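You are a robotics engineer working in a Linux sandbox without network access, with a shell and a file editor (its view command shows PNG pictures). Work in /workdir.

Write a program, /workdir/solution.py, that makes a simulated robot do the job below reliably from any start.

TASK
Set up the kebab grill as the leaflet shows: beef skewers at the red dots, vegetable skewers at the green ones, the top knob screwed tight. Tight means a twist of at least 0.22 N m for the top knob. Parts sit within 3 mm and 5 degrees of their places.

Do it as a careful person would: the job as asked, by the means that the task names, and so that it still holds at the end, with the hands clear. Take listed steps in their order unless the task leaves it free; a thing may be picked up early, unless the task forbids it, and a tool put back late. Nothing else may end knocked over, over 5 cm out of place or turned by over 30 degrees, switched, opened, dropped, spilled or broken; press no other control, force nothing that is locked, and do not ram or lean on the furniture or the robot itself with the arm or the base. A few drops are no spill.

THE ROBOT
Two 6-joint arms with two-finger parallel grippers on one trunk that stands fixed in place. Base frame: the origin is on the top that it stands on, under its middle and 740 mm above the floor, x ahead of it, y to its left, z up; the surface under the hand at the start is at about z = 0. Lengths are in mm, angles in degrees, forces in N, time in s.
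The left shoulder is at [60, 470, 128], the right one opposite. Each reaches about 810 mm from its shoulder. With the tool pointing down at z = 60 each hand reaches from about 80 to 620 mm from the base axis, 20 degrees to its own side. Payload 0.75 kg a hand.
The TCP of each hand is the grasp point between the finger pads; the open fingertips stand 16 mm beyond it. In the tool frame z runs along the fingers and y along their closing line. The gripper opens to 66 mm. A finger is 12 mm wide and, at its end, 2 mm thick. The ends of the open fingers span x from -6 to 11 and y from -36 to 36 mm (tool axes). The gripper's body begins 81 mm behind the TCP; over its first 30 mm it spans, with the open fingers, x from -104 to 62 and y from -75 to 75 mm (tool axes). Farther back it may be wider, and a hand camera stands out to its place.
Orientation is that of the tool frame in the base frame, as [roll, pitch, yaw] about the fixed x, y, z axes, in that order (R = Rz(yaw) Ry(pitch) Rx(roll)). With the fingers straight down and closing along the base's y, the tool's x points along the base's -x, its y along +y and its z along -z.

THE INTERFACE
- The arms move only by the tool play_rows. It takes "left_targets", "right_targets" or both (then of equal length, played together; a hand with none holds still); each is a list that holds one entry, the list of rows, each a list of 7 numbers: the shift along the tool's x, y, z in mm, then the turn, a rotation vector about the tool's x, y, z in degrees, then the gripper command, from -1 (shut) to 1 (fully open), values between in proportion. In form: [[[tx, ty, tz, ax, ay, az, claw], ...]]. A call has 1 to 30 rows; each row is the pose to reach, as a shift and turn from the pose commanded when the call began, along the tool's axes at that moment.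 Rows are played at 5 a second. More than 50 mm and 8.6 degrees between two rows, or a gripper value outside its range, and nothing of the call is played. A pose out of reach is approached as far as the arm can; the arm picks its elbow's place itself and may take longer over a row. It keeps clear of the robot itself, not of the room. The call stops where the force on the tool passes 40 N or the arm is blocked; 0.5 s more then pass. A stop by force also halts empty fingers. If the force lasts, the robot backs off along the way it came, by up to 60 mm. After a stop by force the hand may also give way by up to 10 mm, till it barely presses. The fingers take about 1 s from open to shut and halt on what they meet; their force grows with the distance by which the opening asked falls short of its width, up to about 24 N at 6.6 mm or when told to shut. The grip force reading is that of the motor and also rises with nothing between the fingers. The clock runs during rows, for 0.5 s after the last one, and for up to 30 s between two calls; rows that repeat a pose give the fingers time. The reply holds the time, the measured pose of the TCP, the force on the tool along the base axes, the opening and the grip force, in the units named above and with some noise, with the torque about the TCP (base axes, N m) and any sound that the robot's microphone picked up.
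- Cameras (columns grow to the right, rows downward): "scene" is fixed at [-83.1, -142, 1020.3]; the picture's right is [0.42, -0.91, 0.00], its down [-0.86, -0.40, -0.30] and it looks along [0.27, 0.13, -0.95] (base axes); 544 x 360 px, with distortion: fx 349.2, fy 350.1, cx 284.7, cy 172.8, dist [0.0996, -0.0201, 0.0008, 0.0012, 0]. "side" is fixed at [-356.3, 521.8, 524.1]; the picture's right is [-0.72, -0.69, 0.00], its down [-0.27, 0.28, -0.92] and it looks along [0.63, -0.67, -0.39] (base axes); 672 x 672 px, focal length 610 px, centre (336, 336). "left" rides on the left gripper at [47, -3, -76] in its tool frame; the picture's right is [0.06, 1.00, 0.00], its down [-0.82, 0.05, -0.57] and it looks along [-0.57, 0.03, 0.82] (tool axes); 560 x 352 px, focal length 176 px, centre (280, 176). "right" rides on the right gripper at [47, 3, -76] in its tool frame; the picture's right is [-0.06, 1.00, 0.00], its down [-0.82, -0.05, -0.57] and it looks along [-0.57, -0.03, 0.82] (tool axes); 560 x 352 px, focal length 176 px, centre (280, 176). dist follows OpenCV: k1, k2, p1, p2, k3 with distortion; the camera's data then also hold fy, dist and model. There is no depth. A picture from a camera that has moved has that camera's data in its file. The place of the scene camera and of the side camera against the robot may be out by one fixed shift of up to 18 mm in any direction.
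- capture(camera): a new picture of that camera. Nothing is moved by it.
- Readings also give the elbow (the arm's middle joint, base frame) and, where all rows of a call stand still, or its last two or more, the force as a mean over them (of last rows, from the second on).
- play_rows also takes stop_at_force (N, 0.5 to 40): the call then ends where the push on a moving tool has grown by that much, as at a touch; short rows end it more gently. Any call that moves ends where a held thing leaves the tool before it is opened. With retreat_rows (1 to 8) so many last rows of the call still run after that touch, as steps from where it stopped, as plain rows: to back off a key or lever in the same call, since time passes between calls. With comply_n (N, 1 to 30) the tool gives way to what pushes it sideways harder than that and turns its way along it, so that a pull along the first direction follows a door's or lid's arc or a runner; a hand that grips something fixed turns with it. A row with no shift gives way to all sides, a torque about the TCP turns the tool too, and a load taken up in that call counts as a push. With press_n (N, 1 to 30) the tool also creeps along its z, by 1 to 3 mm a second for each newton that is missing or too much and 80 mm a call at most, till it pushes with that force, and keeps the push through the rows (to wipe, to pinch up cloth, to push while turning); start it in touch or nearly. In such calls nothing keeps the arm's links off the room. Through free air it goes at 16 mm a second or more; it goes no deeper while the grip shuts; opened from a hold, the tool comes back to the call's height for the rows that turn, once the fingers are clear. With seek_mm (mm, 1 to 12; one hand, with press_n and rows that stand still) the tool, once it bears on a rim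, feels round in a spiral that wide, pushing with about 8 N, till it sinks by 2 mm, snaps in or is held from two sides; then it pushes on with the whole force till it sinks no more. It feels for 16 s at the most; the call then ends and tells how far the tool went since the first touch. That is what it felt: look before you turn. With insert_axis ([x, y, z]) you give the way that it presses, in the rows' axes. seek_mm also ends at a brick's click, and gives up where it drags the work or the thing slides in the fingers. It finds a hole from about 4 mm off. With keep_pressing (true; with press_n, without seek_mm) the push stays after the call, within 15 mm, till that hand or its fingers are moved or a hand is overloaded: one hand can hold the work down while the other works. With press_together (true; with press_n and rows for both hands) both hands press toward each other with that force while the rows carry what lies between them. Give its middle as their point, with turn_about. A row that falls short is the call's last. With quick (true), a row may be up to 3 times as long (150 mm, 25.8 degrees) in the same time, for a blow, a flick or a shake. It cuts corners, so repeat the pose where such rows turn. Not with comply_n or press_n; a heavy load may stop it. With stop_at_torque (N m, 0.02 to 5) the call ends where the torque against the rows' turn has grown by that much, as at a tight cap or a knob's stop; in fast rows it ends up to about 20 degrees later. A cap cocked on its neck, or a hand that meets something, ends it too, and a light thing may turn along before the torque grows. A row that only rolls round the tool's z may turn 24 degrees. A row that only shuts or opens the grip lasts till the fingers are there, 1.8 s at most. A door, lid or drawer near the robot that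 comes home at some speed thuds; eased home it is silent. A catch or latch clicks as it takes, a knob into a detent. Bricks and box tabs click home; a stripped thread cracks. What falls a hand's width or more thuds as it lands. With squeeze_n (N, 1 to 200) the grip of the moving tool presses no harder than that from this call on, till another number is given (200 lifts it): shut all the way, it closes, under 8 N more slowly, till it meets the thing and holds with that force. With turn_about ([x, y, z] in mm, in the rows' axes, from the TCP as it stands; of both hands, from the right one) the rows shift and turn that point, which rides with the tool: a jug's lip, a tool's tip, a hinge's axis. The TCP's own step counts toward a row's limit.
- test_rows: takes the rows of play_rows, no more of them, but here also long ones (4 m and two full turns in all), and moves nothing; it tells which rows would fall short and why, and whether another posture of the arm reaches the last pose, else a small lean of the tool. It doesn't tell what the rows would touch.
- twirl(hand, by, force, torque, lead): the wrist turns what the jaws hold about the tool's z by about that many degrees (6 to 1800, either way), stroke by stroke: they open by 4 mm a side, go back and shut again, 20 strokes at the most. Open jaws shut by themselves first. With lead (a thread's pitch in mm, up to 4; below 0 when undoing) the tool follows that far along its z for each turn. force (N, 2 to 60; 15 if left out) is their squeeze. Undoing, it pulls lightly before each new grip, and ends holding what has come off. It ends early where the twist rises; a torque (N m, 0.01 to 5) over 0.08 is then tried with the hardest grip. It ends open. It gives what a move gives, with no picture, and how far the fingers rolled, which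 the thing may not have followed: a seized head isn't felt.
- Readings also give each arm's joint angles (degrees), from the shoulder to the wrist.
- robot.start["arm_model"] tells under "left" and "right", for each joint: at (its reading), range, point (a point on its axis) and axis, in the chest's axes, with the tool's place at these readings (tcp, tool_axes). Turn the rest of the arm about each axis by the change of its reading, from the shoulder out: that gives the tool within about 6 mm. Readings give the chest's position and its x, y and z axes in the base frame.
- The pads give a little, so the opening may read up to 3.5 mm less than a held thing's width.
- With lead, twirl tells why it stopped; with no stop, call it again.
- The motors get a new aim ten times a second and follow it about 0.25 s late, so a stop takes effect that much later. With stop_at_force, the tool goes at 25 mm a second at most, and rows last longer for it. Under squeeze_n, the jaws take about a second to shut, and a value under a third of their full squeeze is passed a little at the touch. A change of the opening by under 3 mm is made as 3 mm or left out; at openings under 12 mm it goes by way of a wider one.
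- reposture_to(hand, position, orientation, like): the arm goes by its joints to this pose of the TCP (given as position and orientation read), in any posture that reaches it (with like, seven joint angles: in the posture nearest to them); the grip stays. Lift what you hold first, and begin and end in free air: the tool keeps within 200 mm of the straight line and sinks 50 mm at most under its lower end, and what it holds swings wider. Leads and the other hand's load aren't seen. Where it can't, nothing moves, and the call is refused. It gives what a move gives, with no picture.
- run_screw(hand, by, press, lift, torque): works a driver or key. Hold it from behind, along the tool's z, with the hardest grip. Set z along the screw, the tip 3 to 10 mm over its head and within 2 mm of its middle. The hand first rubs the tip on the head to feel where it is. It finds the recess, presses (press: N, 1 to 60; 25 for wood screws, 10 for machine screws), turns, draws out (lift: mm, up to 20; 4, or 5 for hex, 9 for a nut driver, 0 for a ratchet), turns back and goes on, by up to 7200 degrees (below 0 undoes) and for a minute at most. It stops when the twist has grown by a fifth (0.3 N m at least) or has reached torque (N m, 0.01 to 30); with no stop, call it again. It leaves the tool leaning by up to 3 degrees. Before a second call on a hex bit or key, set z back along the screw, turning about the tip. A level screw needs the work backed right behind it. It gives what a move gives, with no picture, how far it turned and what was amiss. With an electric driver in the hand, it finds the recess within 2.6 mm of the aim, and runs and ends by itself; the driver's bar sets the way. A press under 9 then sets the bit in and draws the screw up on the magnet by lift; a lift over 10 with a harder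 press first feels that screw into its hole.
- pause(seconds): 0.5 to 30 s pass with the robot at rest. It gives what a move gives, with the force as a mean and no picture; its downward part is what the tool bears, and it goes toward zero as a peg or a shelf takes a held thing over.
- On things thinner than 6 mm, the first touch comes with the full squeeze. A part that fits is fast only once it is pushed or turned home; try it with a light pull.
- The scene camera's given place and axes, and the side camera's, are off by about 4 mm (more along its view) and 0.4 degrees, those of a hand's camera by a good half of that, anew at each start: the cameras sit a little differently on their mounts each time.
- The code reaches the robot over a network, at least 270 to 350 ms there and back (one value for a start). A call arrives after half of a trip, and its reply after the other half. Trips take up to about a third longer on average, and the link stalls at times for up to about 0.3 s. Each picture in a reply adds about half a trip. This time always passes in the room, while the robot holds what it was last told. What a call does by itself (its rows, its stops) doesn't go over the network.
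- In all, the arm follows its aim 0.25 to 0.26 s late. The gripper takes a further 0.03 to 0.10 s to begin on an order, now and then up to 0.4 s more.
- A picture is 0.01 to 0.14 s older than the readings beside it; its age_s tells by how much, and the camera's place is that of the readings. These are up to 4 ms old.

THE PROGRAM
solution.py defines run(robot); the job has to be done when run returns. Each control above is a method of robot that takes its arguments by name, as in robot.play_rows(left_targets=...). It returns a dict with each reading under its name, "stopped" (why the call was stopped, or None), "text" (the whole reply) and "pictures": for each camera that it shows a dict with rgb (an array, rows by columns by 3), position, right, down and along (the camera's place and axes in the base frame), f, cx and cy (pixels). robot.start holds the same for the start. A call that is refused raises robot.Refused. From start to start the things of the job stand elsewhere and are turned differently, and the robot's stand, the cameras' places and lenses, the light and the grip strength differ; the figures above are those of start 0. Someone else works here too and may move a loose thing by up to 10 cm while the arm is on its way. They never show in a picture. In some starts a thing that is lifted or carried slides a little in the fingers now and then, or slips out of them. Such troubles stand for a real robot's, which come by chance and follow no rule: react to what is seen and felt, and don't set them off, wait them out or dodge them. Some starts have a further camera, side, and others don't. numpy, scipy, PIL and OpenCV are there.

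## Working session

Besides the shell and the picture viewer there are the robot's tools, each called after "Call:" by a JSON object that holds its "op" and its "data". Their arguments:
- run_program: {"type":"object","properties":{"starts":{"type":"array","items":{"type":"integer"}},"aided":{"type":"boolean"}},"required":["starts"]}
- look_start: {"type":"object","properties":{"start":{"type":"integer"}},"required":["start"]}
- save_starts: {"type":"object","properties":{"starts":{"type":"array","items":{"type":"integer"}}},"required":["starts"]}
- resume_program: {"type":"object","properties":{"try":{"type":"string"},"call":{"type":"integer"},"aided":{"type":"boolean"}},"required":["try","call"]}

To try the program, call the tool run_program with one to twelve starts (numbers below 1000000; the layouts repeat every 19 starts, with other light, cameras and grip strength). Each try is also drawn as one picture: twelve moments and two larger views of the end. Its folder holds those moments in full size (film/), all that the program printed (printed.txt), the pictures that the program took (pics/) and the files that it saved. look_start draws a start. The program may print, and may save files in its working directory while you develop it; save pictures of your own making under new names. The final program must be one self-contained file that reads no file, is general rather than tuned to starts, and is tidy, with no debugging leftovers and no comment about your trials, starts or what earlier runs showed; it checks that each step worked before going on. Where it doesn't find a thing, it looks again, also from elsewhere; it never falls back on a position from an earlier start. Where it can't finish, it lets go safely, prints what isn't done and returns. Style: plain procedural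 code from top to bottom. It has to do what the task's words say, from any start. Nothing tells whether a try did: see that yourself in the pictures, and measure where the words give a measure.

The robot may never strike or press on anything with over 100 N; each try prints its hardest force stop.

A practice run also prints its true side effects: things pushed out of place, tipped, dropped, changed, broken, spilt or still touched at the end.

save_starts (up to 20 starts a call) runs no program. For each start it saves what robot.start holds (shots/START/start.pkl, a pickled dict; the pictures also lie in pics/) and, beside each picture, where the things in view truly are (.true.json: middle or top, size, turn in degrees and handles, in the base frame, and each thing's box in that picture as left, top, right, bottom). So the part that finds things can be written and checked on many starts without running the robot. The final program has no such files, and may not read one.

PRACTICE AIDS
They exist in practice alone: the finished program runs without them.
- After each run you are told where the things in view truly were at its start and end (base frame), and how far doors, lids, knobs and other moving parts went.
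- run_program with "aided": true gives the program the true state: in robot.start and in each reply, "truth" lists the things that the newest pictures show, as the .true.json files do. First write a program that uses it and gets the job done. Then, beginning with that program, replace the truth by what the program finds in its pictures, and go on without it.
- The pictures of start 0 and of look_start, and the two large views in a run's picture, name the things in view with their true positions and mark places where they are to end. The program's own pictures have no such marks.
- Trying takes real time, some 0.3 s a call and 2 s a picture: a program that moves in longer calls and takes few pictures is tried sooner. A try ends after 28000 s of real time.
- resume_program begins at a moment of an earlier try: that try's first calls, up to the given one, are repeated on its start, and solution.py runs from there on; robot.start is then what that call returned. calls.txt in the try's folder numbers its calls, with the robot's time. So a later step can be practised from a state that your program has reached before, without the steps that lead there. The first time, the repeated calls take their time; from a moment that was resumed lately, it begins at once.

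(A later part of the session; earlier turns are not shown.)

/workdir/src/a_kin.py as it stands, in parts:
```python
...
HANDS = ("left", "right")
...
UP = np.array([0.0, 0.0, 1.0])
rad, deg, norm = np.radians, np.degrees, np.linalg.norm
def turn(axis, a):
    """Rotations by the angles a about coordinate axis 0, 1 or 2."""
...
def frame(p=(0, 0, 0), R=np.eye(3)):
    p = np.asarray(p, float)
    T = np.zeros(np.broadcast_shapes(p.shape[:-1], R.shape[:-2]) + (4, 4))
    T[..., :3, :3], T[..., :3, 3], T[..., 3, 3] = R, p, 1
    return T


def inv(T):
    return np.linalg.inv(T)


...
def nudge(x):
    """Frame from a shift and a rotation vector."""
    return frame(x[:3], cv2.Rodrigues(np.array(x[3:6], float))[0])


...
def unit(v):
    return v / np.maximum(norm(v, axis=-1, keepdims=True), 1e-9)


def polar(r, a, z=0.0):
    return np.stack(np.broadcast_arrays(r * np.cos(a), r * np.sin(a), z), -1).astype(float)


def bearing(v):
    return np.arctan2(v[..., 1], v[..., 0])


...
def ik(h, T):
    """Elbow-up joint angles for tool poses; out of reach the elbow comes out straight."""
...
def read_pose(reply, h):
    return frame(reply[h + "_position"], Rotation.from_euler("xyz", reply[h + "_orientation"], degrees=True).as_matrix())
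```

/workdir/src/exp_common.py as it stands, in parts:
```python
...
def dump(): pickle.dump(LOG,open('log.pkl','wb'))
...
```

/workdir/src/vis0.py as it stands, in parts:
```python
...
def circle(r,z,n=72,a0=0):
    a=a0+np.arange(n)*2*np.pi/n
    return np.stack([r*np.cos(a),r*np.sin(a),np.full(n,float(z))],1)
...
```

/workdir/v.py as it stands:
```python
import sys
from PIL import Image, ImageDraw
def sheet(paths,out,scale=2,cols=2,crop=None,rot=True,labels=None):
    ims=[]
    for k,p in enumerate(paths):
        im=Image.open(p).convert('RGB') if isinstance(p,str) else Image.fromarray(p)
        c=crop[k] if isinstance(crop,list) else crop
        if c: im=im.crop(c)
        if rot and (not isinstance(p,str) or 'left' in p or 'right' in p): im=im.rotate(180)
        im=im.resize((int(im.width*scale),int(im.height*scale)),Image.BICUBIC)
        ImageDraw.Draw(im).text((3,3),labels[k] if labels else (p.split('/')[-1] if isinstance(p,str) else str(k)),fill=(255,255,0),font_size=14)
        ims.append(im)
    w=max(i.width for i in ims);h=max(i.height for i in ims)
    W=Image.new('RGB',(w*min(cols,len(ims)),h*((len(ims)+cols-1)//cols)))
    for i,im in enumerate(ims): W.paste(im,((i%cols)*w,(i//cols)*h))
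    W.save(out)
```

```bash
cd /workdir; cat > src/c_see.py <<'EOF'
# ---------------------------------------------------------------- pictures and edge fitting

RED, LIGHT, COOL = np.array([1.0, -1, 0]), np.array([0.3, 0.4, 0.3]), np.array([-1.0, 0, 1])


def make_view(picture):
    u, _, vt = np.linalg.svd(np.array([picture["right"], picture["down"], picture["along"]], float).T)
    rgb = np.asarray(picture["rgb"], np.float32)
    return {"rgb": rgb, "T": frame(picture["position"], u @ vt), "dist": picture.get("dist"),
            "f": np.array([picture["f"], picture.get("fy", picture["f"])]),
            "c": np.array([picture["cx"], picture["cy"]]) - 0.5, "open": np.ones(rgb.shape[:2], np.float32)}


def project(view, P, T=None):
    T = view["T"] if T is None else T
    C = (np.asarray(P, float) - T[:3, 3]) @ T[:3, :3]
    n = np.clip(C[..., :2] / np.maximum(C[..., 2:], 1e-3), -30, 30)
    if view["dist"] is not None:
        k1, k2, p1, p2, k3 = view["dist"]
        x, y = n[..., 0], n[..., 1]
        r = np.minimum(x * x + y * y, 1.9)
        g = 1 + r * (k1 + r * (k2 + r * k3))
        n = np.stack([x * g + 2 * p1 * x * y + p2 * (r + 2 * x * x), y * g + p1 * (r + 2 * y * y) + 2 * p2 * x * y], -1)
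    return n * view["f"] + view["c"]


def sample(image, uv):
    flat = uv.reshape(-1, 2).astype(np.float32)
    padded = np.concatenate([flat, np.zeros((1024 - len(flat) % 1024, 2), np.float32)]).reshape(-1, 1024, 2)
    values = cv2.remap(image, padded, None, cv2.INTER_LINEAR, borderMode=cv2.BORDER_CONSTANT)
    return values.reshape((-1,) + image.shape[2:])[:len(flat)].reshape(uv.shape[:-1] + image.shape[2:])


def cover(view, P, grow=2, T=None):
    """Marks what lies behind the convex hull of the points as unseen."""
    hull = cv2.convexHull(np.round(project(view, P, T)).astype(np.int32))
    cv2.fillConvexPoly(view["open"], hull, 0)
    cv2.polylines(view["open"], [hull], True, 0, 2 * grow + 1)


def cover_fingers(view, mount, opening):
    for s in (-1, 1):
        rings = [[[x, s * (opening / 2 + y), z] for x in (-w, w) for y in (0, t)]
                 for z, w, t in ((16, 6, 2), (-46, 30, 26), (-66, 22, 26))]
        cover(view, rings[0] + rings[1], 4, mount)
        cover(view, rings[1] + rings[2], 8, mount)


def unblocked(eye, P, rows):
    """Whether the sight lines to the points miss the upright cylinders."""
    rows = np.asarray(rows, float).reshape(-1, 5)
    d, o = (P - eye)[:, None], eye[:2] - rows[:, :2]
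    a, b = (d[..., :2] ** 2).sum(-1) + 1e-9, (d[..., :2] * o).sum(-1)
    square = b * b - a * ((o * o).sum(-1) - rows[:, 2] ** 2)
    root, dz = np.sqrt(np.maximum(square, 0)), np.where(np.abs(d[..., 2]) < 1e-6, 1e-6, d[..., 2])
    t0, t1 = (rows[:, 3] - eye[2]) / dz, (rows[:, 4] - eye[2]) / dz
    enter = np.maximum(np.maximum((-b - root) / a, np.minimum(t0, t1)), 0)
    leave = np.minimum(np.minimum((-b + root) / a, np.maximum(t0, t1)), 1)
    return ~((square > 0) & ((leave - enter) * norm(d, axis=-1) > 1.5)).any(1)


def ring(r, z, n, colour=None, at=(0, 0), side=0, eye=None):
    """Edge points of a level circle as rows of place, tangent, outward direction and the colour that falls outward."""
    a = (np.arange(n) + 0.5) * 2 * np.pi / n
    rows = np.hstack([polar(r, a, z) + [at[0], at[1], 0], polar(1, a + np.pi / 2), polar(1, a),
                      np.tile(np.zeros(3) if colour is None else colour, (n, 1))])
    return rows[side * ((eye - rows[:, :3]) * rows[:, 6:9]).sum(1) > 0] if side else rows


def flanks(r, z0, z1, n, eye, colour=None, at=(0, 0)):
    """Edge points on the two outlines of an upright cylinder, as seen from the eye."""
    d = eye[:2] - at
    a = np.repeat(bearing(d) + np.array([-1, 1]) * np.arccos(min(r / norm(d), 1)), n)
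    return np.hstack([polar(r, a, np.tile(np.linspace(z0, z1, n), 2)) + [at[0], at[1], 0], np.tile(UP, (2 * n, 1)), polar(1, a),
                      np.tile(np.zeros(3) if colour is None else colour, (2 * n, 1))])


def edge_profiles(view, T, edges, reach):
    """Picture places, outward normals and edge strength along these normals; T is the camera in the edges' frame."""
    uv, ahead, outside = project(view, edges[:, :3] + 0.2 * np.stack([0 * edges[:, :3], edges[:, 3:6], edges[:, 6:9]]), T)
    along = unit(ahead - uv)
    normal = along[:, ::-1] * [1, -1]
    normal *= np.where(((outside - uv) * normal).sum(1) < 0, -1, 1)[:, None]
    steps = np.arange(-reach - 1, reach + 1.1, 0.5)
    line = uv[:, None] + steps[:, None] * normal[:, None]
    profile = sum(sample(view["rgb"], line + k * along[:, None]) for k in (-0.8, 0, 0.8)) / 3
    fall = profile[:, :-2] - profile[:, 2:]
    strength = np.where(edges[:, 9:].any(1)[:, None], (fall * edges[:, None, 9:]).sum(-1), norm(fall, axis=-1) / 1.7)
    return uv, normal, strength * (ndimage.minimum_filter1d(sample(view["open"], line), 5)[:, 1:-1] > 0.99)


def find_edges(view, T, edges, reach, least=3.0):
    """The edges that were found, where they are in the picture, their normals and weights."""
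    uv, normal, strength = edge_profiles(view, T, edges, reach)
    steps = np.arange(-reach - 0.5, reach + 0.6, 0.5)
    mid, low, high = strength[:, 1:-1], strength[:, :-2], strength[:, 2:]
    peaks = np.where((mid >= low) & (mid > high) & (low != 0) & (high != 0), mid, 0)
    k = np.argmax(peaks * np.exp(-0.5 * (steps[1:-1] / (0.7 * reach)) ** 2), 1)
    i = np.arange(len(k))
    offset = steps[1:-1][k] + 0.25 * (low - high)[i, k] / np.minimum((low + high - 2 * mid)[i, k], -1e-6)
    good = peaks[i, k] > least
    return edges[good], (uv + offset[:, None] * normal)[good], normal[good], np.minimum(peaks[i, k] / (4 * least), 1)[good]


def fit(shots, x0, spread, reaches=(3, 2, 1.5, 1.5), noise=0.35):
    """Fits x so that model edges meet those of the pictures.

    A shot is a view, a function of x that gives the camera in the model's frame, and a function of that camera
    that gives the edges. Returns x, its information matrix, the share of the edges that agree, and their number."""
    x, spread = np.array(x0, float), np.array(spread, float)
    for reach in reaches:
        found, total = [], 0
        for view, camera, model in shots:
            edges = model(camera(x))
            edges = edges[sample(view["open"], project(view, edges[:, :3], camera(x))) > 0.99]
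            total += len(edges)
            if len(edges):
                found.append((view, camera) + find_edges(view, camera(x), edges, reach))
        if sum(len(f[2]) for f in found) < 6:
            return x, np.zeros((len(x), len(x))), 0.0, 0
        weight = np.concatenate([f[5] for f in found])

        def miss(x):
            return np.concatenate([((project(v, e[:, :3], camera(x)) - uv) * n).sum(1) for v, camera, e, uv, n, _ in found])

        r = miss(x)
        J = np.stack([(miss(x + step) - r) * 100 for step in np.diag(spread / 100)], 1)
        u = np.zeros(len(x))
        for _ in range(6):
            w = weight / (1 + ((r + J @ u) / (0.3 * reach)) ** 2) ** 2 / noise ** 2
            H = (J.T * w) @ J
            u = -np.linalg.solve(H + np.eye(len(x)), J.T @ (w * r) + (x - x0) / spread)
        x = x + u * spread
    agree = int((np.abs(miss(x)) < 0.7).sum())
    return x, H / np.outer(spread, spread), agree / total, agree


def best_shift(view, T, edges, reach):
    """The shift of the picture, in pixels, at which it shows most of the edges."""
    edges = edges[sample(view["open"], project(view, edges[:, :3], T)) > 0.99]
    if len(edges) < 6:
        return np.zeros(2)
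    uv, normal, _ = edge_profiles(view, T, edges, 0)
    smooth = cv2.GaussianBlur(view["rgb"], (0, 0), 1.2)
    slope = np.stack([cv2.Sobel(smooth, -1, 1, 0), cv2.Sobel(smooth, -1, 0, 1)], -1) / -8
    slope = np.pad(slope * view["open"][..., None, None], ((reach, reach), (reach, reach), (0, 0), (0, 0)))
    score = np.zeros((2 * reach + 1, 2 * reach + 1))
    for (u, v), n, colour in zip(np.round(uv).astype(int), normal, edges[:, 9:]):
        fall = slope[v:v + 2 * reach + 1, u:u + 2 * reach + 1] @ n
        s = np.maximum(fall @ colour, 0) if colour.any() else norm(fall, axis=-1) / 1.7
        score += s / (s + 6)
    return np.array(np.unravel_index(np.argmax(score), score.shape))[::-1] - reach


def swing(view, T, point, shift):
    """The small turn of the camera that moves the point by that shift in the picture."""
    uv = project(view, point, T)
    a, b = (unit(np.r_[(p - view["c"]) / view["f"], 1]) for p in (uv, uv + shift))
    return np.cross(b, a)


EOF
cat > t7.py <<'EOF'
exec(open('src/a_kin.py').read()+open('src/b_plan.py').read()+open('src/c_see.py').read())
import pickle,sys,time
from v import sheet
np.set_printoptions(precision=2,suppress=True,linewidth=200)
PLATE,DOT_R,PEG_R,RIM=45.5,93.6,63,101.8
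def base_edges(T):
    eye=T[:3,3]
    e=[ring(RIM,PLATE,90,LIGHT,side=1,eye=eye),ring(RIM,PLATE,90,COOL*0.7+LIGHT*0.6,side=-1,eye=eye),flanks(12,60,205,12,eye),flanks(4,226,250,4,eye)]
    e+=[ring(6,PLATE,14,RED*(1 if k%2 else -1)*1.5,polar(DOT_R,k*np.pi/3)) for k in range(6)]
    e=np.vstack(e)
    return e[unblocked(eye,e[:,:3],[[0,0,11.9,0,218]])]
def draw(v,T,e,scale=3,crop=None,found=None):
    im=cv2.resize(np.clip(v['rgb']*(0.6+0.4*v['open'][...,None]),0,255).astype(np.uint8),None,fx=scale,fy=scale,interpolation=cv2.INTER_CUBIC)
    for p in (project(v,e[:,:3],T)+.5)*scale-.5: cv2.circle(im,(int(round(p[0])),int(round(p[1]))),1 if scale>2 else 0,(255,0,255),-1)
    if crop is not None: im=im[max(0,int(crop[1]*scale)):int(crop[3]*scale),max(0,int(crop[0]*scale)):int(crop[2]*scale)]
    return im
def load(d):
    LOG=pickle.load(open(d+'/log.pkl','rb')); vs=[]; qs={h:[] for h in HANDS}
    for n,k,o,c in LOG:
        if 'clock' in o:
            last=o
            for h in HANDS: qs[h].append(ik(h,read_pose(o,h)))
            lc=c
        if n=='capture' and k['camera'] in HANDS:
            h=k['camera']; v=make_view(o['pictures'][h]); Tr=read_pose(last,h)
            v.update(h=h,Tr=Tr,q=ik(h,Tr),mount=inv(Tr)@v['T'],qprev=qs[h][-2],qc=ik(h,lc[h]['cmd']),force=np.r_[last[h+'_force'],last[h+'_moment']]); cover_fingers(v,v['mount'],66); vs.append(v)
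    return LOG[0][2],vs
if __name__=='__main__':
  for d in ['runs/004_start1','runs/004_start4','runs/004_start6']:
    st,vs=load(d); t=st['truth'][0]; B=frame([*t['centre'][:2],0],turn(2,rad(t['yaw']+90))); ims=[];labs=[]
    t0=time.time()
    for v in vs:
        T0=inv(B)@v['T']; sh=best_shift(v,T0,base_edges(T0),26); x0=np.r_[0,0,0,swing(v,T0,[0,0,PLATE],sh)]
        x,H,share,n=fit([(v,lambda x:T0@nudge(x),base_edges)],x0,[8,8,8,.04,.04,.04],(6,4,3,2,1.5,1.5))
        v.update(Tb=T0@nudge(x),H=H,share=share,n=n)
        ims.append(draw(v,v['Tb'],base_edges(v['Tb']),1)); labs.append('%.2f %d'%(share,n))
    print(time.time()-t0,[round(v['share'],2) for v in vs])
    pickle.dump((B,st['truth'],vs),open(d+'/views.pkl','wb'))
  o=np.argsort([v['share'] for v in vs])[:9]
  sheet([ims[i] for i in o],'view/a.png',1,3,labels=[labs[i] for i in o])
EOF
python3 t7.py
```

```text
4.308509588241577 [0.73, 0.79, 0.8, 0.77, 0.7, 0.76, 0.7, 0.8, 0.81, 0.85, 0.83, 0.88, 0.78, 0.82, 0.75, 0.76, 0.71, 0.7, 0.7, 0.72, 0.79, 0.79, 0.73, 0.71, 0.86, 0.87, 0.85, 0.85, 0.83, 0.86, 0.81, 0.89, 0.85, 0.88, 0.78, 0.83, 0.84, 0.77, 0.82, 0.83, 0.69, 0.84, 0.81, 0.87]
3.4663548469543457 [0.83, 0.82, 0.83, 0.86, 0.81, 0.82, 0.86, 0.8, 0.81, 0.84, 0.81, 0.93, 0.64, 0.83, 0.87, 0.86, 0.89, 0.83, 0.86, 0.74, 0.89, 0.85, 0.79, 0.8, 0.75, 0.78, 0.84, 0.82, 0.88, 0.85, 0.8, 0.85, 0.83, 0.79, 0.9, 0.83, 0.82, 0.83, 0.77, 0.81, 0.79, 0.81, 0.8, 0.84]
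2.9846036434173584 [0.77, 0.9, 0.82, 0.81, 0.78, 0.81, 0.88, 0.82, 0.78, 0.81, 0.84, 0.79, 0.83, 0.86, 0.76, 0.85, 0.33, 0.87, 0.86, 0.84, 0.8, 0.83, 0.35, 0.32, 0.25, 0.32, 0.8, 0.27, 0.9, 0.74, 0.87, 0.9, 0.92, 0.91, 0.48, 0.42, 0.66, 0.32, 0.43, 0.38, 0.33, 0.82, 0.87, 0.39]
```

View /workdir/view/a.png

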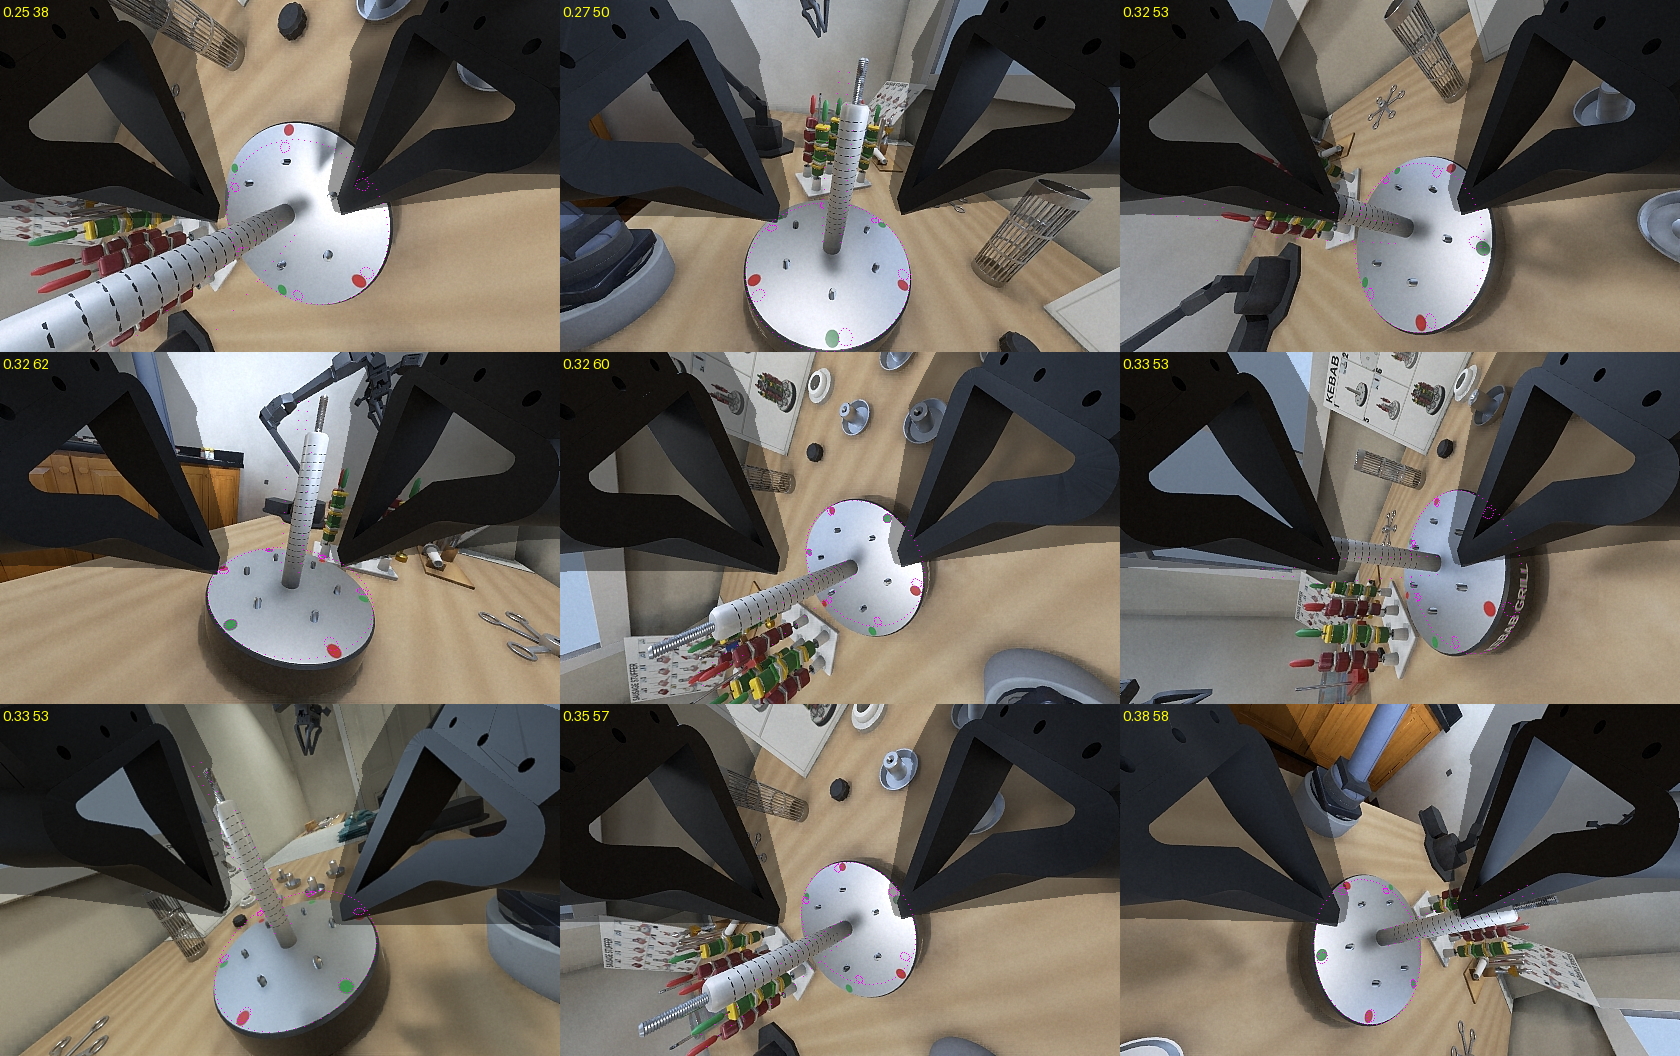

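```bash
cd /workdir && ls -la && ls src runs view | head -100
```

```text
total 74096
drwxr-xr-x  8 agent agent     4096 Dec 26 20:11 .
drwxr-xr-x 22 root  root      4096 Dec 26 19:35 ..
-rw-r--r--  1 agent agent     1447 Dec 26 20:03 fake.py
drwxr-xr-x  2 agent agent     4096 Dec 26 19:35 pics
drwxr-xr-x  7 agent agent     4096 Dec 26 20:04 runs
drwxr-xr-x 21 agent agent     4096 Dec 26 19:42 shots
-rw-r--r--  1 agent agent    14675 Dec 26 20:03 solution.py
drwxr-xr-x  2 agent agent     4096 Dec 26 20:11 src
drwxr-xr-x  3 agent agent     4096 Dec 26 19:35 start0
-rw-r--r--  1 agent agent     1845 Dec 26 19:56 t1.py
-rw-r--r--  1 agent agent      908 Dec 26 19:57 t2.py
-rw-r--r--  1 agent agent     2306 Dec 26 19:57 t3.py
-rw-r--r--  1 agent agent     2089 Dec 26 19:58 t4.py
-rw-r--r--  1 agent agent      781 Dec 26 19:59 t5.py
-rw-r--r--  1 agent agent      373 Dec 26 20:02 t6.py
-rw-r--r--  1 agent agent     2474 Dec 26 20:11 t7.py
-rw-r--r--  1 agent agent      883 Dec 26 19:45 v.py
drwxr-xr-x  2 agent agent     4096 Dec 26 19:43 view
-rw-r--r--  1 agent agent 37887929 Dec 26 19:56 views003.pkl
-rw-r--r--  1 agent agent 37887963 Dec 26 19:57 views003b.pkl
runs:
002_start0
003_start0
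004_start1
004_start4
004_start6

src:
a_kin.py
b_plan.py
c_see.py
exp2.py
exp_common.py
kin.py
vis0.py
x_cal.py

view:
a.png
b.png
c.png
d.png
m0.png
m1.png
m2.png
```

```bash
cd /workdir && cat src/a_kin.py && cat src/b_plan.py
```

```text
import numpy as np
import cv2
from scipy import ndimage
from scipy.optimize import least_squares
from scipy.spatial.transform import Rotation

# ---------------------------------------------------------------- geometry and kinematics

HANDS = ("left", "right")
OTHER = {"left": "right", "right": "left"}
SHOULDER = {"left": np.array([60.0, 470.0, 128.0]), "right": np.array([60.0, -470.0, 128.0])}
UPPER, BEND, FORE, TOOL = 305.85, np.radians(11.227), 300.0, 199.7
JOINT_LOW = np.radians([-165, -85, 27, -165, 14, -168.0])
JOINT_HIGH = np.radians([165, 66, 160, 165, 116, 168.0])
UP = np.array([0.0, 0.0, 1.0])
rad, deg, norm = np.radians, np.degrees, np.linalg.norm


def turn(axis, a):
    """Rotations by the angles a about coordinate axis 0, 1 or 2."""
    a = np.asarray(a, float)
    i, j = (axis + 1) % 3, (axis + 2) % 3
    R = np.zeros(a.shape + (3, 3))
    R[..., axis, axis] = 1
    R[..., i, i] = R[..., j, j] = np.cos(a)
    R[..., j, i] = np.sin(a)
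    R[..., i, j] = -np.sin(a)
    return R


def frame(p=(0, 0, 0), R=np.eye(3)):
    p = np.asarray(p, float)
    T = np.zeros(np.broadcast_shapes(p.shape[:-1], R.shape[:-2]) + (4, 4))
    T[..., :3, :3], T[..., :3, 3], T[..., 3, 3] = R, p, 1
    return T


def inv(T):
    return np.linalg.inv(T)


def apply(T, P):
    return np.asarray(P, float) @ np.swapaxes(T[..., :3, :3], -1, -2) + (T[:3, 3] if T.ndim == 2 else T[:, None, :3, 3])


def rotvec(R):
    return Rotation.from_matrix(R).as_rotvec()


def nudge(x):
    """Frame from a shift and a rotation vector."""
    return frame(x[:3], cv2.Rodrigues(np.array(x[3:6], float))[0])


def wrap(a, period=2 * np.pi):
    return (a + period / 2) % period - period / 2


def unit(v):
    return v / np.maximum(norm(v, axis=-1, keepdims=True), 1e-9)


def polar(r, a, z=0.0):
    return np.stack(np.broadcast_arrays(r * np.cos(a), r * np.sin(a), z), -1).astype(float)


def bearing(v):
    return np.arctan2(v[..., 1], v[..., 0])


def chain(h, q):
    """Elbow and wrist places and the rotations of upper arm, forearm, wrist and tool."""
    q = np.asarray(q, float)
    R1 = turn(2, q[..., 0]) @ turn(1, q[..., 1])
    R2 = R1 @ turn(1, q[..., 2]) @ turn(2, q[..., 3])
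    R3 = R2 @ turn(1, q[..., 4])
    elbow = SHOULDER[h] + UPPER * (R1 @ np.array([np.sin(BEND), 0, np.cos(BEND)]))
    return elbow, elbow + FORE * R2[..., 2], R1, R2, R3, R3 @ turn(2, q[..., 5])


def fk(h, q):
    _, wrist, _, _, _, R = chain(h, q)
    return frame(wrist + TOOL * R[..., 2], R)


def ik(h, T):
    """Elbow-up joint angles for tool poses; out of reach the elbow comes out straight."""
    w = T[..., :3, 3] - TOOL * T[..., :3, 2] - SHOULDER[h]
    c = np.clip(((w * w).sum(-1) - UPPER ** 2 - FORE ** 2) / (2 * UPPER * FORE), -1, 1)
    e = np.arccos(c)
    s = np.arctan2(np.hypot(w[..., 0], w[..., 1]), w[..., 2]) - np.arctan2(FORE * np.sin(e), UPPER + FORE * c)
    M = np.swapaxes(turn(2, bearing(w)) @ turn(1, s + e), -1, -2) @ T[..., :3, :3]
    return np.stack([bearing(w), s - BEND, e + BEND, np.arctan2(M[..., 1, 2], M[..., 0, 2]),
                     np.arccos(np.clip(M[..., 2, 2], -1, 1)), np.arctan2(M[..., 2, 1], -M[..., 2, 0])], -1)


def jacobian(h, q, point=None):
    elbow, wrist, R1, R2, R3, R = chain(h, q)
    point = wrist + TOOL * R[:, 2] if point is None else point
    axes = np.array([UP, R1[:, 1], R1[:, 1], R2[:, 2], R2[:, 1], R3[:, 2]])
    at = np.array([SHOULDER[h], SHOULDER[h], elbow, wrist, wrist, wrist])
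    return np.vstack([np.cross(axes, point - at).T, axes.T])


def tool_axes(azimuth, tilt, roll=0.0):
    """Tool pointing down with its tip swung toward the azimuth; at roll 0 its camera hangs underneath."""
    return turn(2, azimuth) @ turn(1, np.pi - np.asarray(tilt)) @ turn(2, roll)


def read_pose(reply, h):
    return frame(reply[h + "_position"], Rotation.from_euler("xyz", reply[h + "_orientation"], degrees=True).as_matrix())


# ---------------------------------------------------------------- clearance and path planning

arms = {h: {} for h in HANDS}
posts = {}      # name -> upright cylinders as rows of x, y, radius, foot, top
slabs = {}      # name -> (frame, half sizes) of a box
dice = np.random.default_rng(0)

BODY = np.array([[x, y, -86, 16] for x in (-10, 10) for y in np.linspace(-61, 61, 8)]
                + [[53, 0, -82, 11], [35, 0, -86, 6], [24, 0, -97, 9], [-14, 0, -117, 30], [-26, 0, -96, 16],
                   [0, 0, -160, 42], [0, 0, -200, 42], [-55, 0, -124, 16]]
                + [[x, y, z, 19] for x, z in ((-80, -122), (-96, -113)) for y in (-10, 10)], float)
LEVERS = np.array([500, 500, 400, 150, 220, 100.0])


def hand_balls(opening):
    """Balls (x, y, z, radius) that fill the fingers and the gripper, in the tool frame."""
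    rows = []
    for z in (15, 11, 6, 0, -8, -17, -28, -40, -50, -64):
        grow = min(16 - z, 62) * 24 / 62
        r = 1 + grow / 2
        wide = max((6 + grow if z > -60 else 22) - r, 0)
        rows += [[x, s * (opening / 2 + r), z, r] for x in (-wide, 0, wide) for s in (-1, 1)]
    return np.vstack([rows, BODY])


def arm_balls(h, q, balls):
    """Centres and radii of the balls of the hand and the two links, for rows of joint angles."""
    elbow, wrist, _, _, _, R = chain(h, q)
    hand = apply(frame(wrist + TOOL * R[..., 2], R), balls[:, :3])
    t = np.linspace(0, 1, 8)[None, :-1, None]
    fore = elbow[:, None] + t * (wrist - elbow)[:, None]
    upper = elbow[:, None] + t[:, 1:6] * (SHOULDER[h] - elbow)[:, None]
    return np.concatenate([hand, fore, upper], 1), np.r_[balls[:, 3], 55, 48, 32, 30, 30, 38, 42, np.full(5, 48)]


def gap_to_posts(C, radii, rows):
    dr = np.hypot(C[..., 0, None] - rows[:, 0], C[..., 1, None] - rows[:, 1]) - rows[:, 2]
    dz = np.maximum(rows[:, 3] - C[..., 2, None], C[..., 2, None] - rows[:, 4])
    d = np.hypot(np.maximum(dr, 0), np.maximum(dz, 0)) + np.minimum(np.maximum(dr, dz), 0)
    return (d.min(-1) - radii).min(-1)


def clearance(h, q, balls=None, skip=(), floor=0.0):
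    """Least gap between the arm with its load and all else, for rows of joint angles; -99 outside the joints' ranges."""
    q = np.atleast_2d(q)
    gap = np.full(len(q), -99.0)
    ok = ((q >= JOINT_LOW) & (q <= JOINT_HIGH)).all(1)
    if not ok.any():
        return gap
    if balls is None:
        balls = np.vstack([hand_balls(arms[h]["opening"]), arms[h]["load"]])
    C, radii = arm_balls(h, q[ok], balls)
    C = C.astype(np.float32)
    n = len(balls)
    least = (C[..., 2] - radii).min(1) - floor
    rows = np.array([r for name, group in posts.items() if name not in skip for r in group], np.float32)
    least = np.minimum(least, gap_to_posts(C, radii, rows))
    least = np.minimum(least, gap_to_posts(C[:, :n], radii[:n], np.array(
        [[*SHOULDER[h][:2], 108, 0, 20], [*SHOULDER[h][:2], 70, 0, 175]], np.float32)))
    for name, (T, half) in slabs.items():
        if name not in skip:
            d = np.abs((C - T[:3, 3].astype(np.float32)) @ T[:3, :3].astype(np.float32)) - half
            least = np.minimum(least, (norm(np.maximum(d, 0), axis=-1) + np.minimum(d.max(-1), 0) - radii).min(1))
    big = np.flatnonzero(radii[:n] > 8)
    own = norm(C[:, big, None] - C[:, None, [n + 1, n + 2, n + 3, n + 4, n + 7, n + 8, n + 9, n + 10]], axis=-1)
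    least = np.minimum(least, (own - radii[big, None] - 36).min((1, 2)) + 8)
    mate = OTHER[h]
    if mate not in skip:
        D, sizes = arm_balls(mate, arms[mate]["q"][None], np.vstack([hand_balls(arms[mate]["opening"]), arms[mate]["load"]]))
        D, sizes = D[0, sizes > 4].astype(np.float32), sizes[sizes > 4]
        square = (C * C).sum(-1)[..., None] + (D * D).sum(-1) - 2 * C @ D.T
        least = np.minimum(least, ((np.sqrt(np.maximum(square, 0)) - sizes).min(-1) - radii).min(1) - 15)
    gap[ok] = least
    return gap


def find_path(h, start, goal, joints_of, weights, low, high, margin=20.0):
    """Joint angles along a clear path between two configurations, or None."""
    ends = np.array([start, goal])
    slack = np.minimum(clearance(h, joints_of(ends)), margin) - 1.5

    def between(a, b, step=12.0):
        return np.linspace(a, b, int(norm((b - a) * weights) / step) + 2)

    def clear(a, b):
        c = between(a, b)
        q = joints_of(c)
        if np.abs(np.diff(q, axis=0)).max() > 0.5:
            return False
        need = np.minimum((slack + 0.15 * norm((c[:, None] - ends) * weights, axis=-1)).min(1), margin)
        return all((clearance(h, q[k::4]) >= need[k::4]).all() for k in (2, 0, 1, 3) if k < len(q))

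    route = [start, goal] if clear(start, goal) else None
    trees = [[(start, -1)], [(goal, -1)]]
    for n in range(0 if route else 500):
        tree, mate = trees[n % 2], trees[1 - n % 2]
        aim = dice.uniform(low, high)
        if n % 3:
            aim = np.clip(ends[0] + dice.uniform() * (ends[1] - ends[0]) + dice.normal(0, 130, len(aim)) / weights, low, high)
        i = int(np.argmin([norm((c - aim) * weights) for c, _ in tree]))
        aim = tree[i][0] + (aim - tree[i][0]) * min(1, dice.uniform(50, 220) / norm((aim - tree[i][0]) * weights))
        if not clear(tree[i][0], aim):
            continue
        tree.append((aim, i))
        j = int(np.argmin([norm((c - aim) * weights) for c, _ in mate]))
        if clear(aim, mate[j][0]):
            halves = []
            for t, k in ((tree, len(tree) - 1), (mate, j)):
                halves.append([])
                while k >= 0:
                    halves[-1].append(t[k][0])
                    k = t[k][1]
            route = halves[n % 2][::-1] + halves[1 - n % 2]
            break
    if route is None:
        return None
    for _ in range(30 if len(route) > 2 else 0):
        i, j = sorted(dice.choice(len(route) - 1, 2, replace=False))
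        a = route[i] + dice.uniform() * (route[i + 1] - route[i])
        b = route[j] + dice.uniform() * (route[j + 1] - route[j])
        if clear(a, b):
            route = route[:i + 1] + [a, b] + route[j + 1:]
    return joints_of(np.vstack([start] + [between(a, b, 5.0)[1:] for a, b in zip(route, route[1:])]))


def free_path(h, q, margin=20.0):
    return find_path(h, arms[h]["q"], q, lambda c: c, LEVERS, JOINT_LOW, JOINT_HIGH, margin)


def level_path(h, T, margin=20.0):
    """A path on which the tool turns about the vertical alone, so that its load stays upright."""
    now = fk(h, arms[h]["q"])
    spin = T[:3, :3] @ now[:3, :3].T
    angle = np.arctan2(spin[1, 0] - spin[0, 1], spin[0, 0] + spin[1, 1])
    lean = rotvec(turn(2, -angle) @ spin)
    for total in (angle, angle - np.sign(angle) * 2 * np.pi):
        start, goal = np.r_[now[:3, 3], 0, 0], np.r_[T[:3, 3], total, 1]

        def joints_of(c):
            return ik(h, frame(c[:, :3], turn(2, c[:, 3]) @ Rotation.from_rotvec(c[:, 4:] * lean).as_matrix() @ now[:3, :3]))

        low = np.r_[np.minimum(start, goal)[:3] - [200, 200, 20], min(total, 0) - 1, 0]
        high = np.r_[np.maximum(start, goal)[:3] + [200, 200, 220], max(total, 0) + 1, 1]
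        path = find_path(h, start, goal, joints_of, np.array([1, 1, 1, 170, 1 + 200 * norm(lean)]), low, high, margin)
        if path is not None:
            return path
    return None
```

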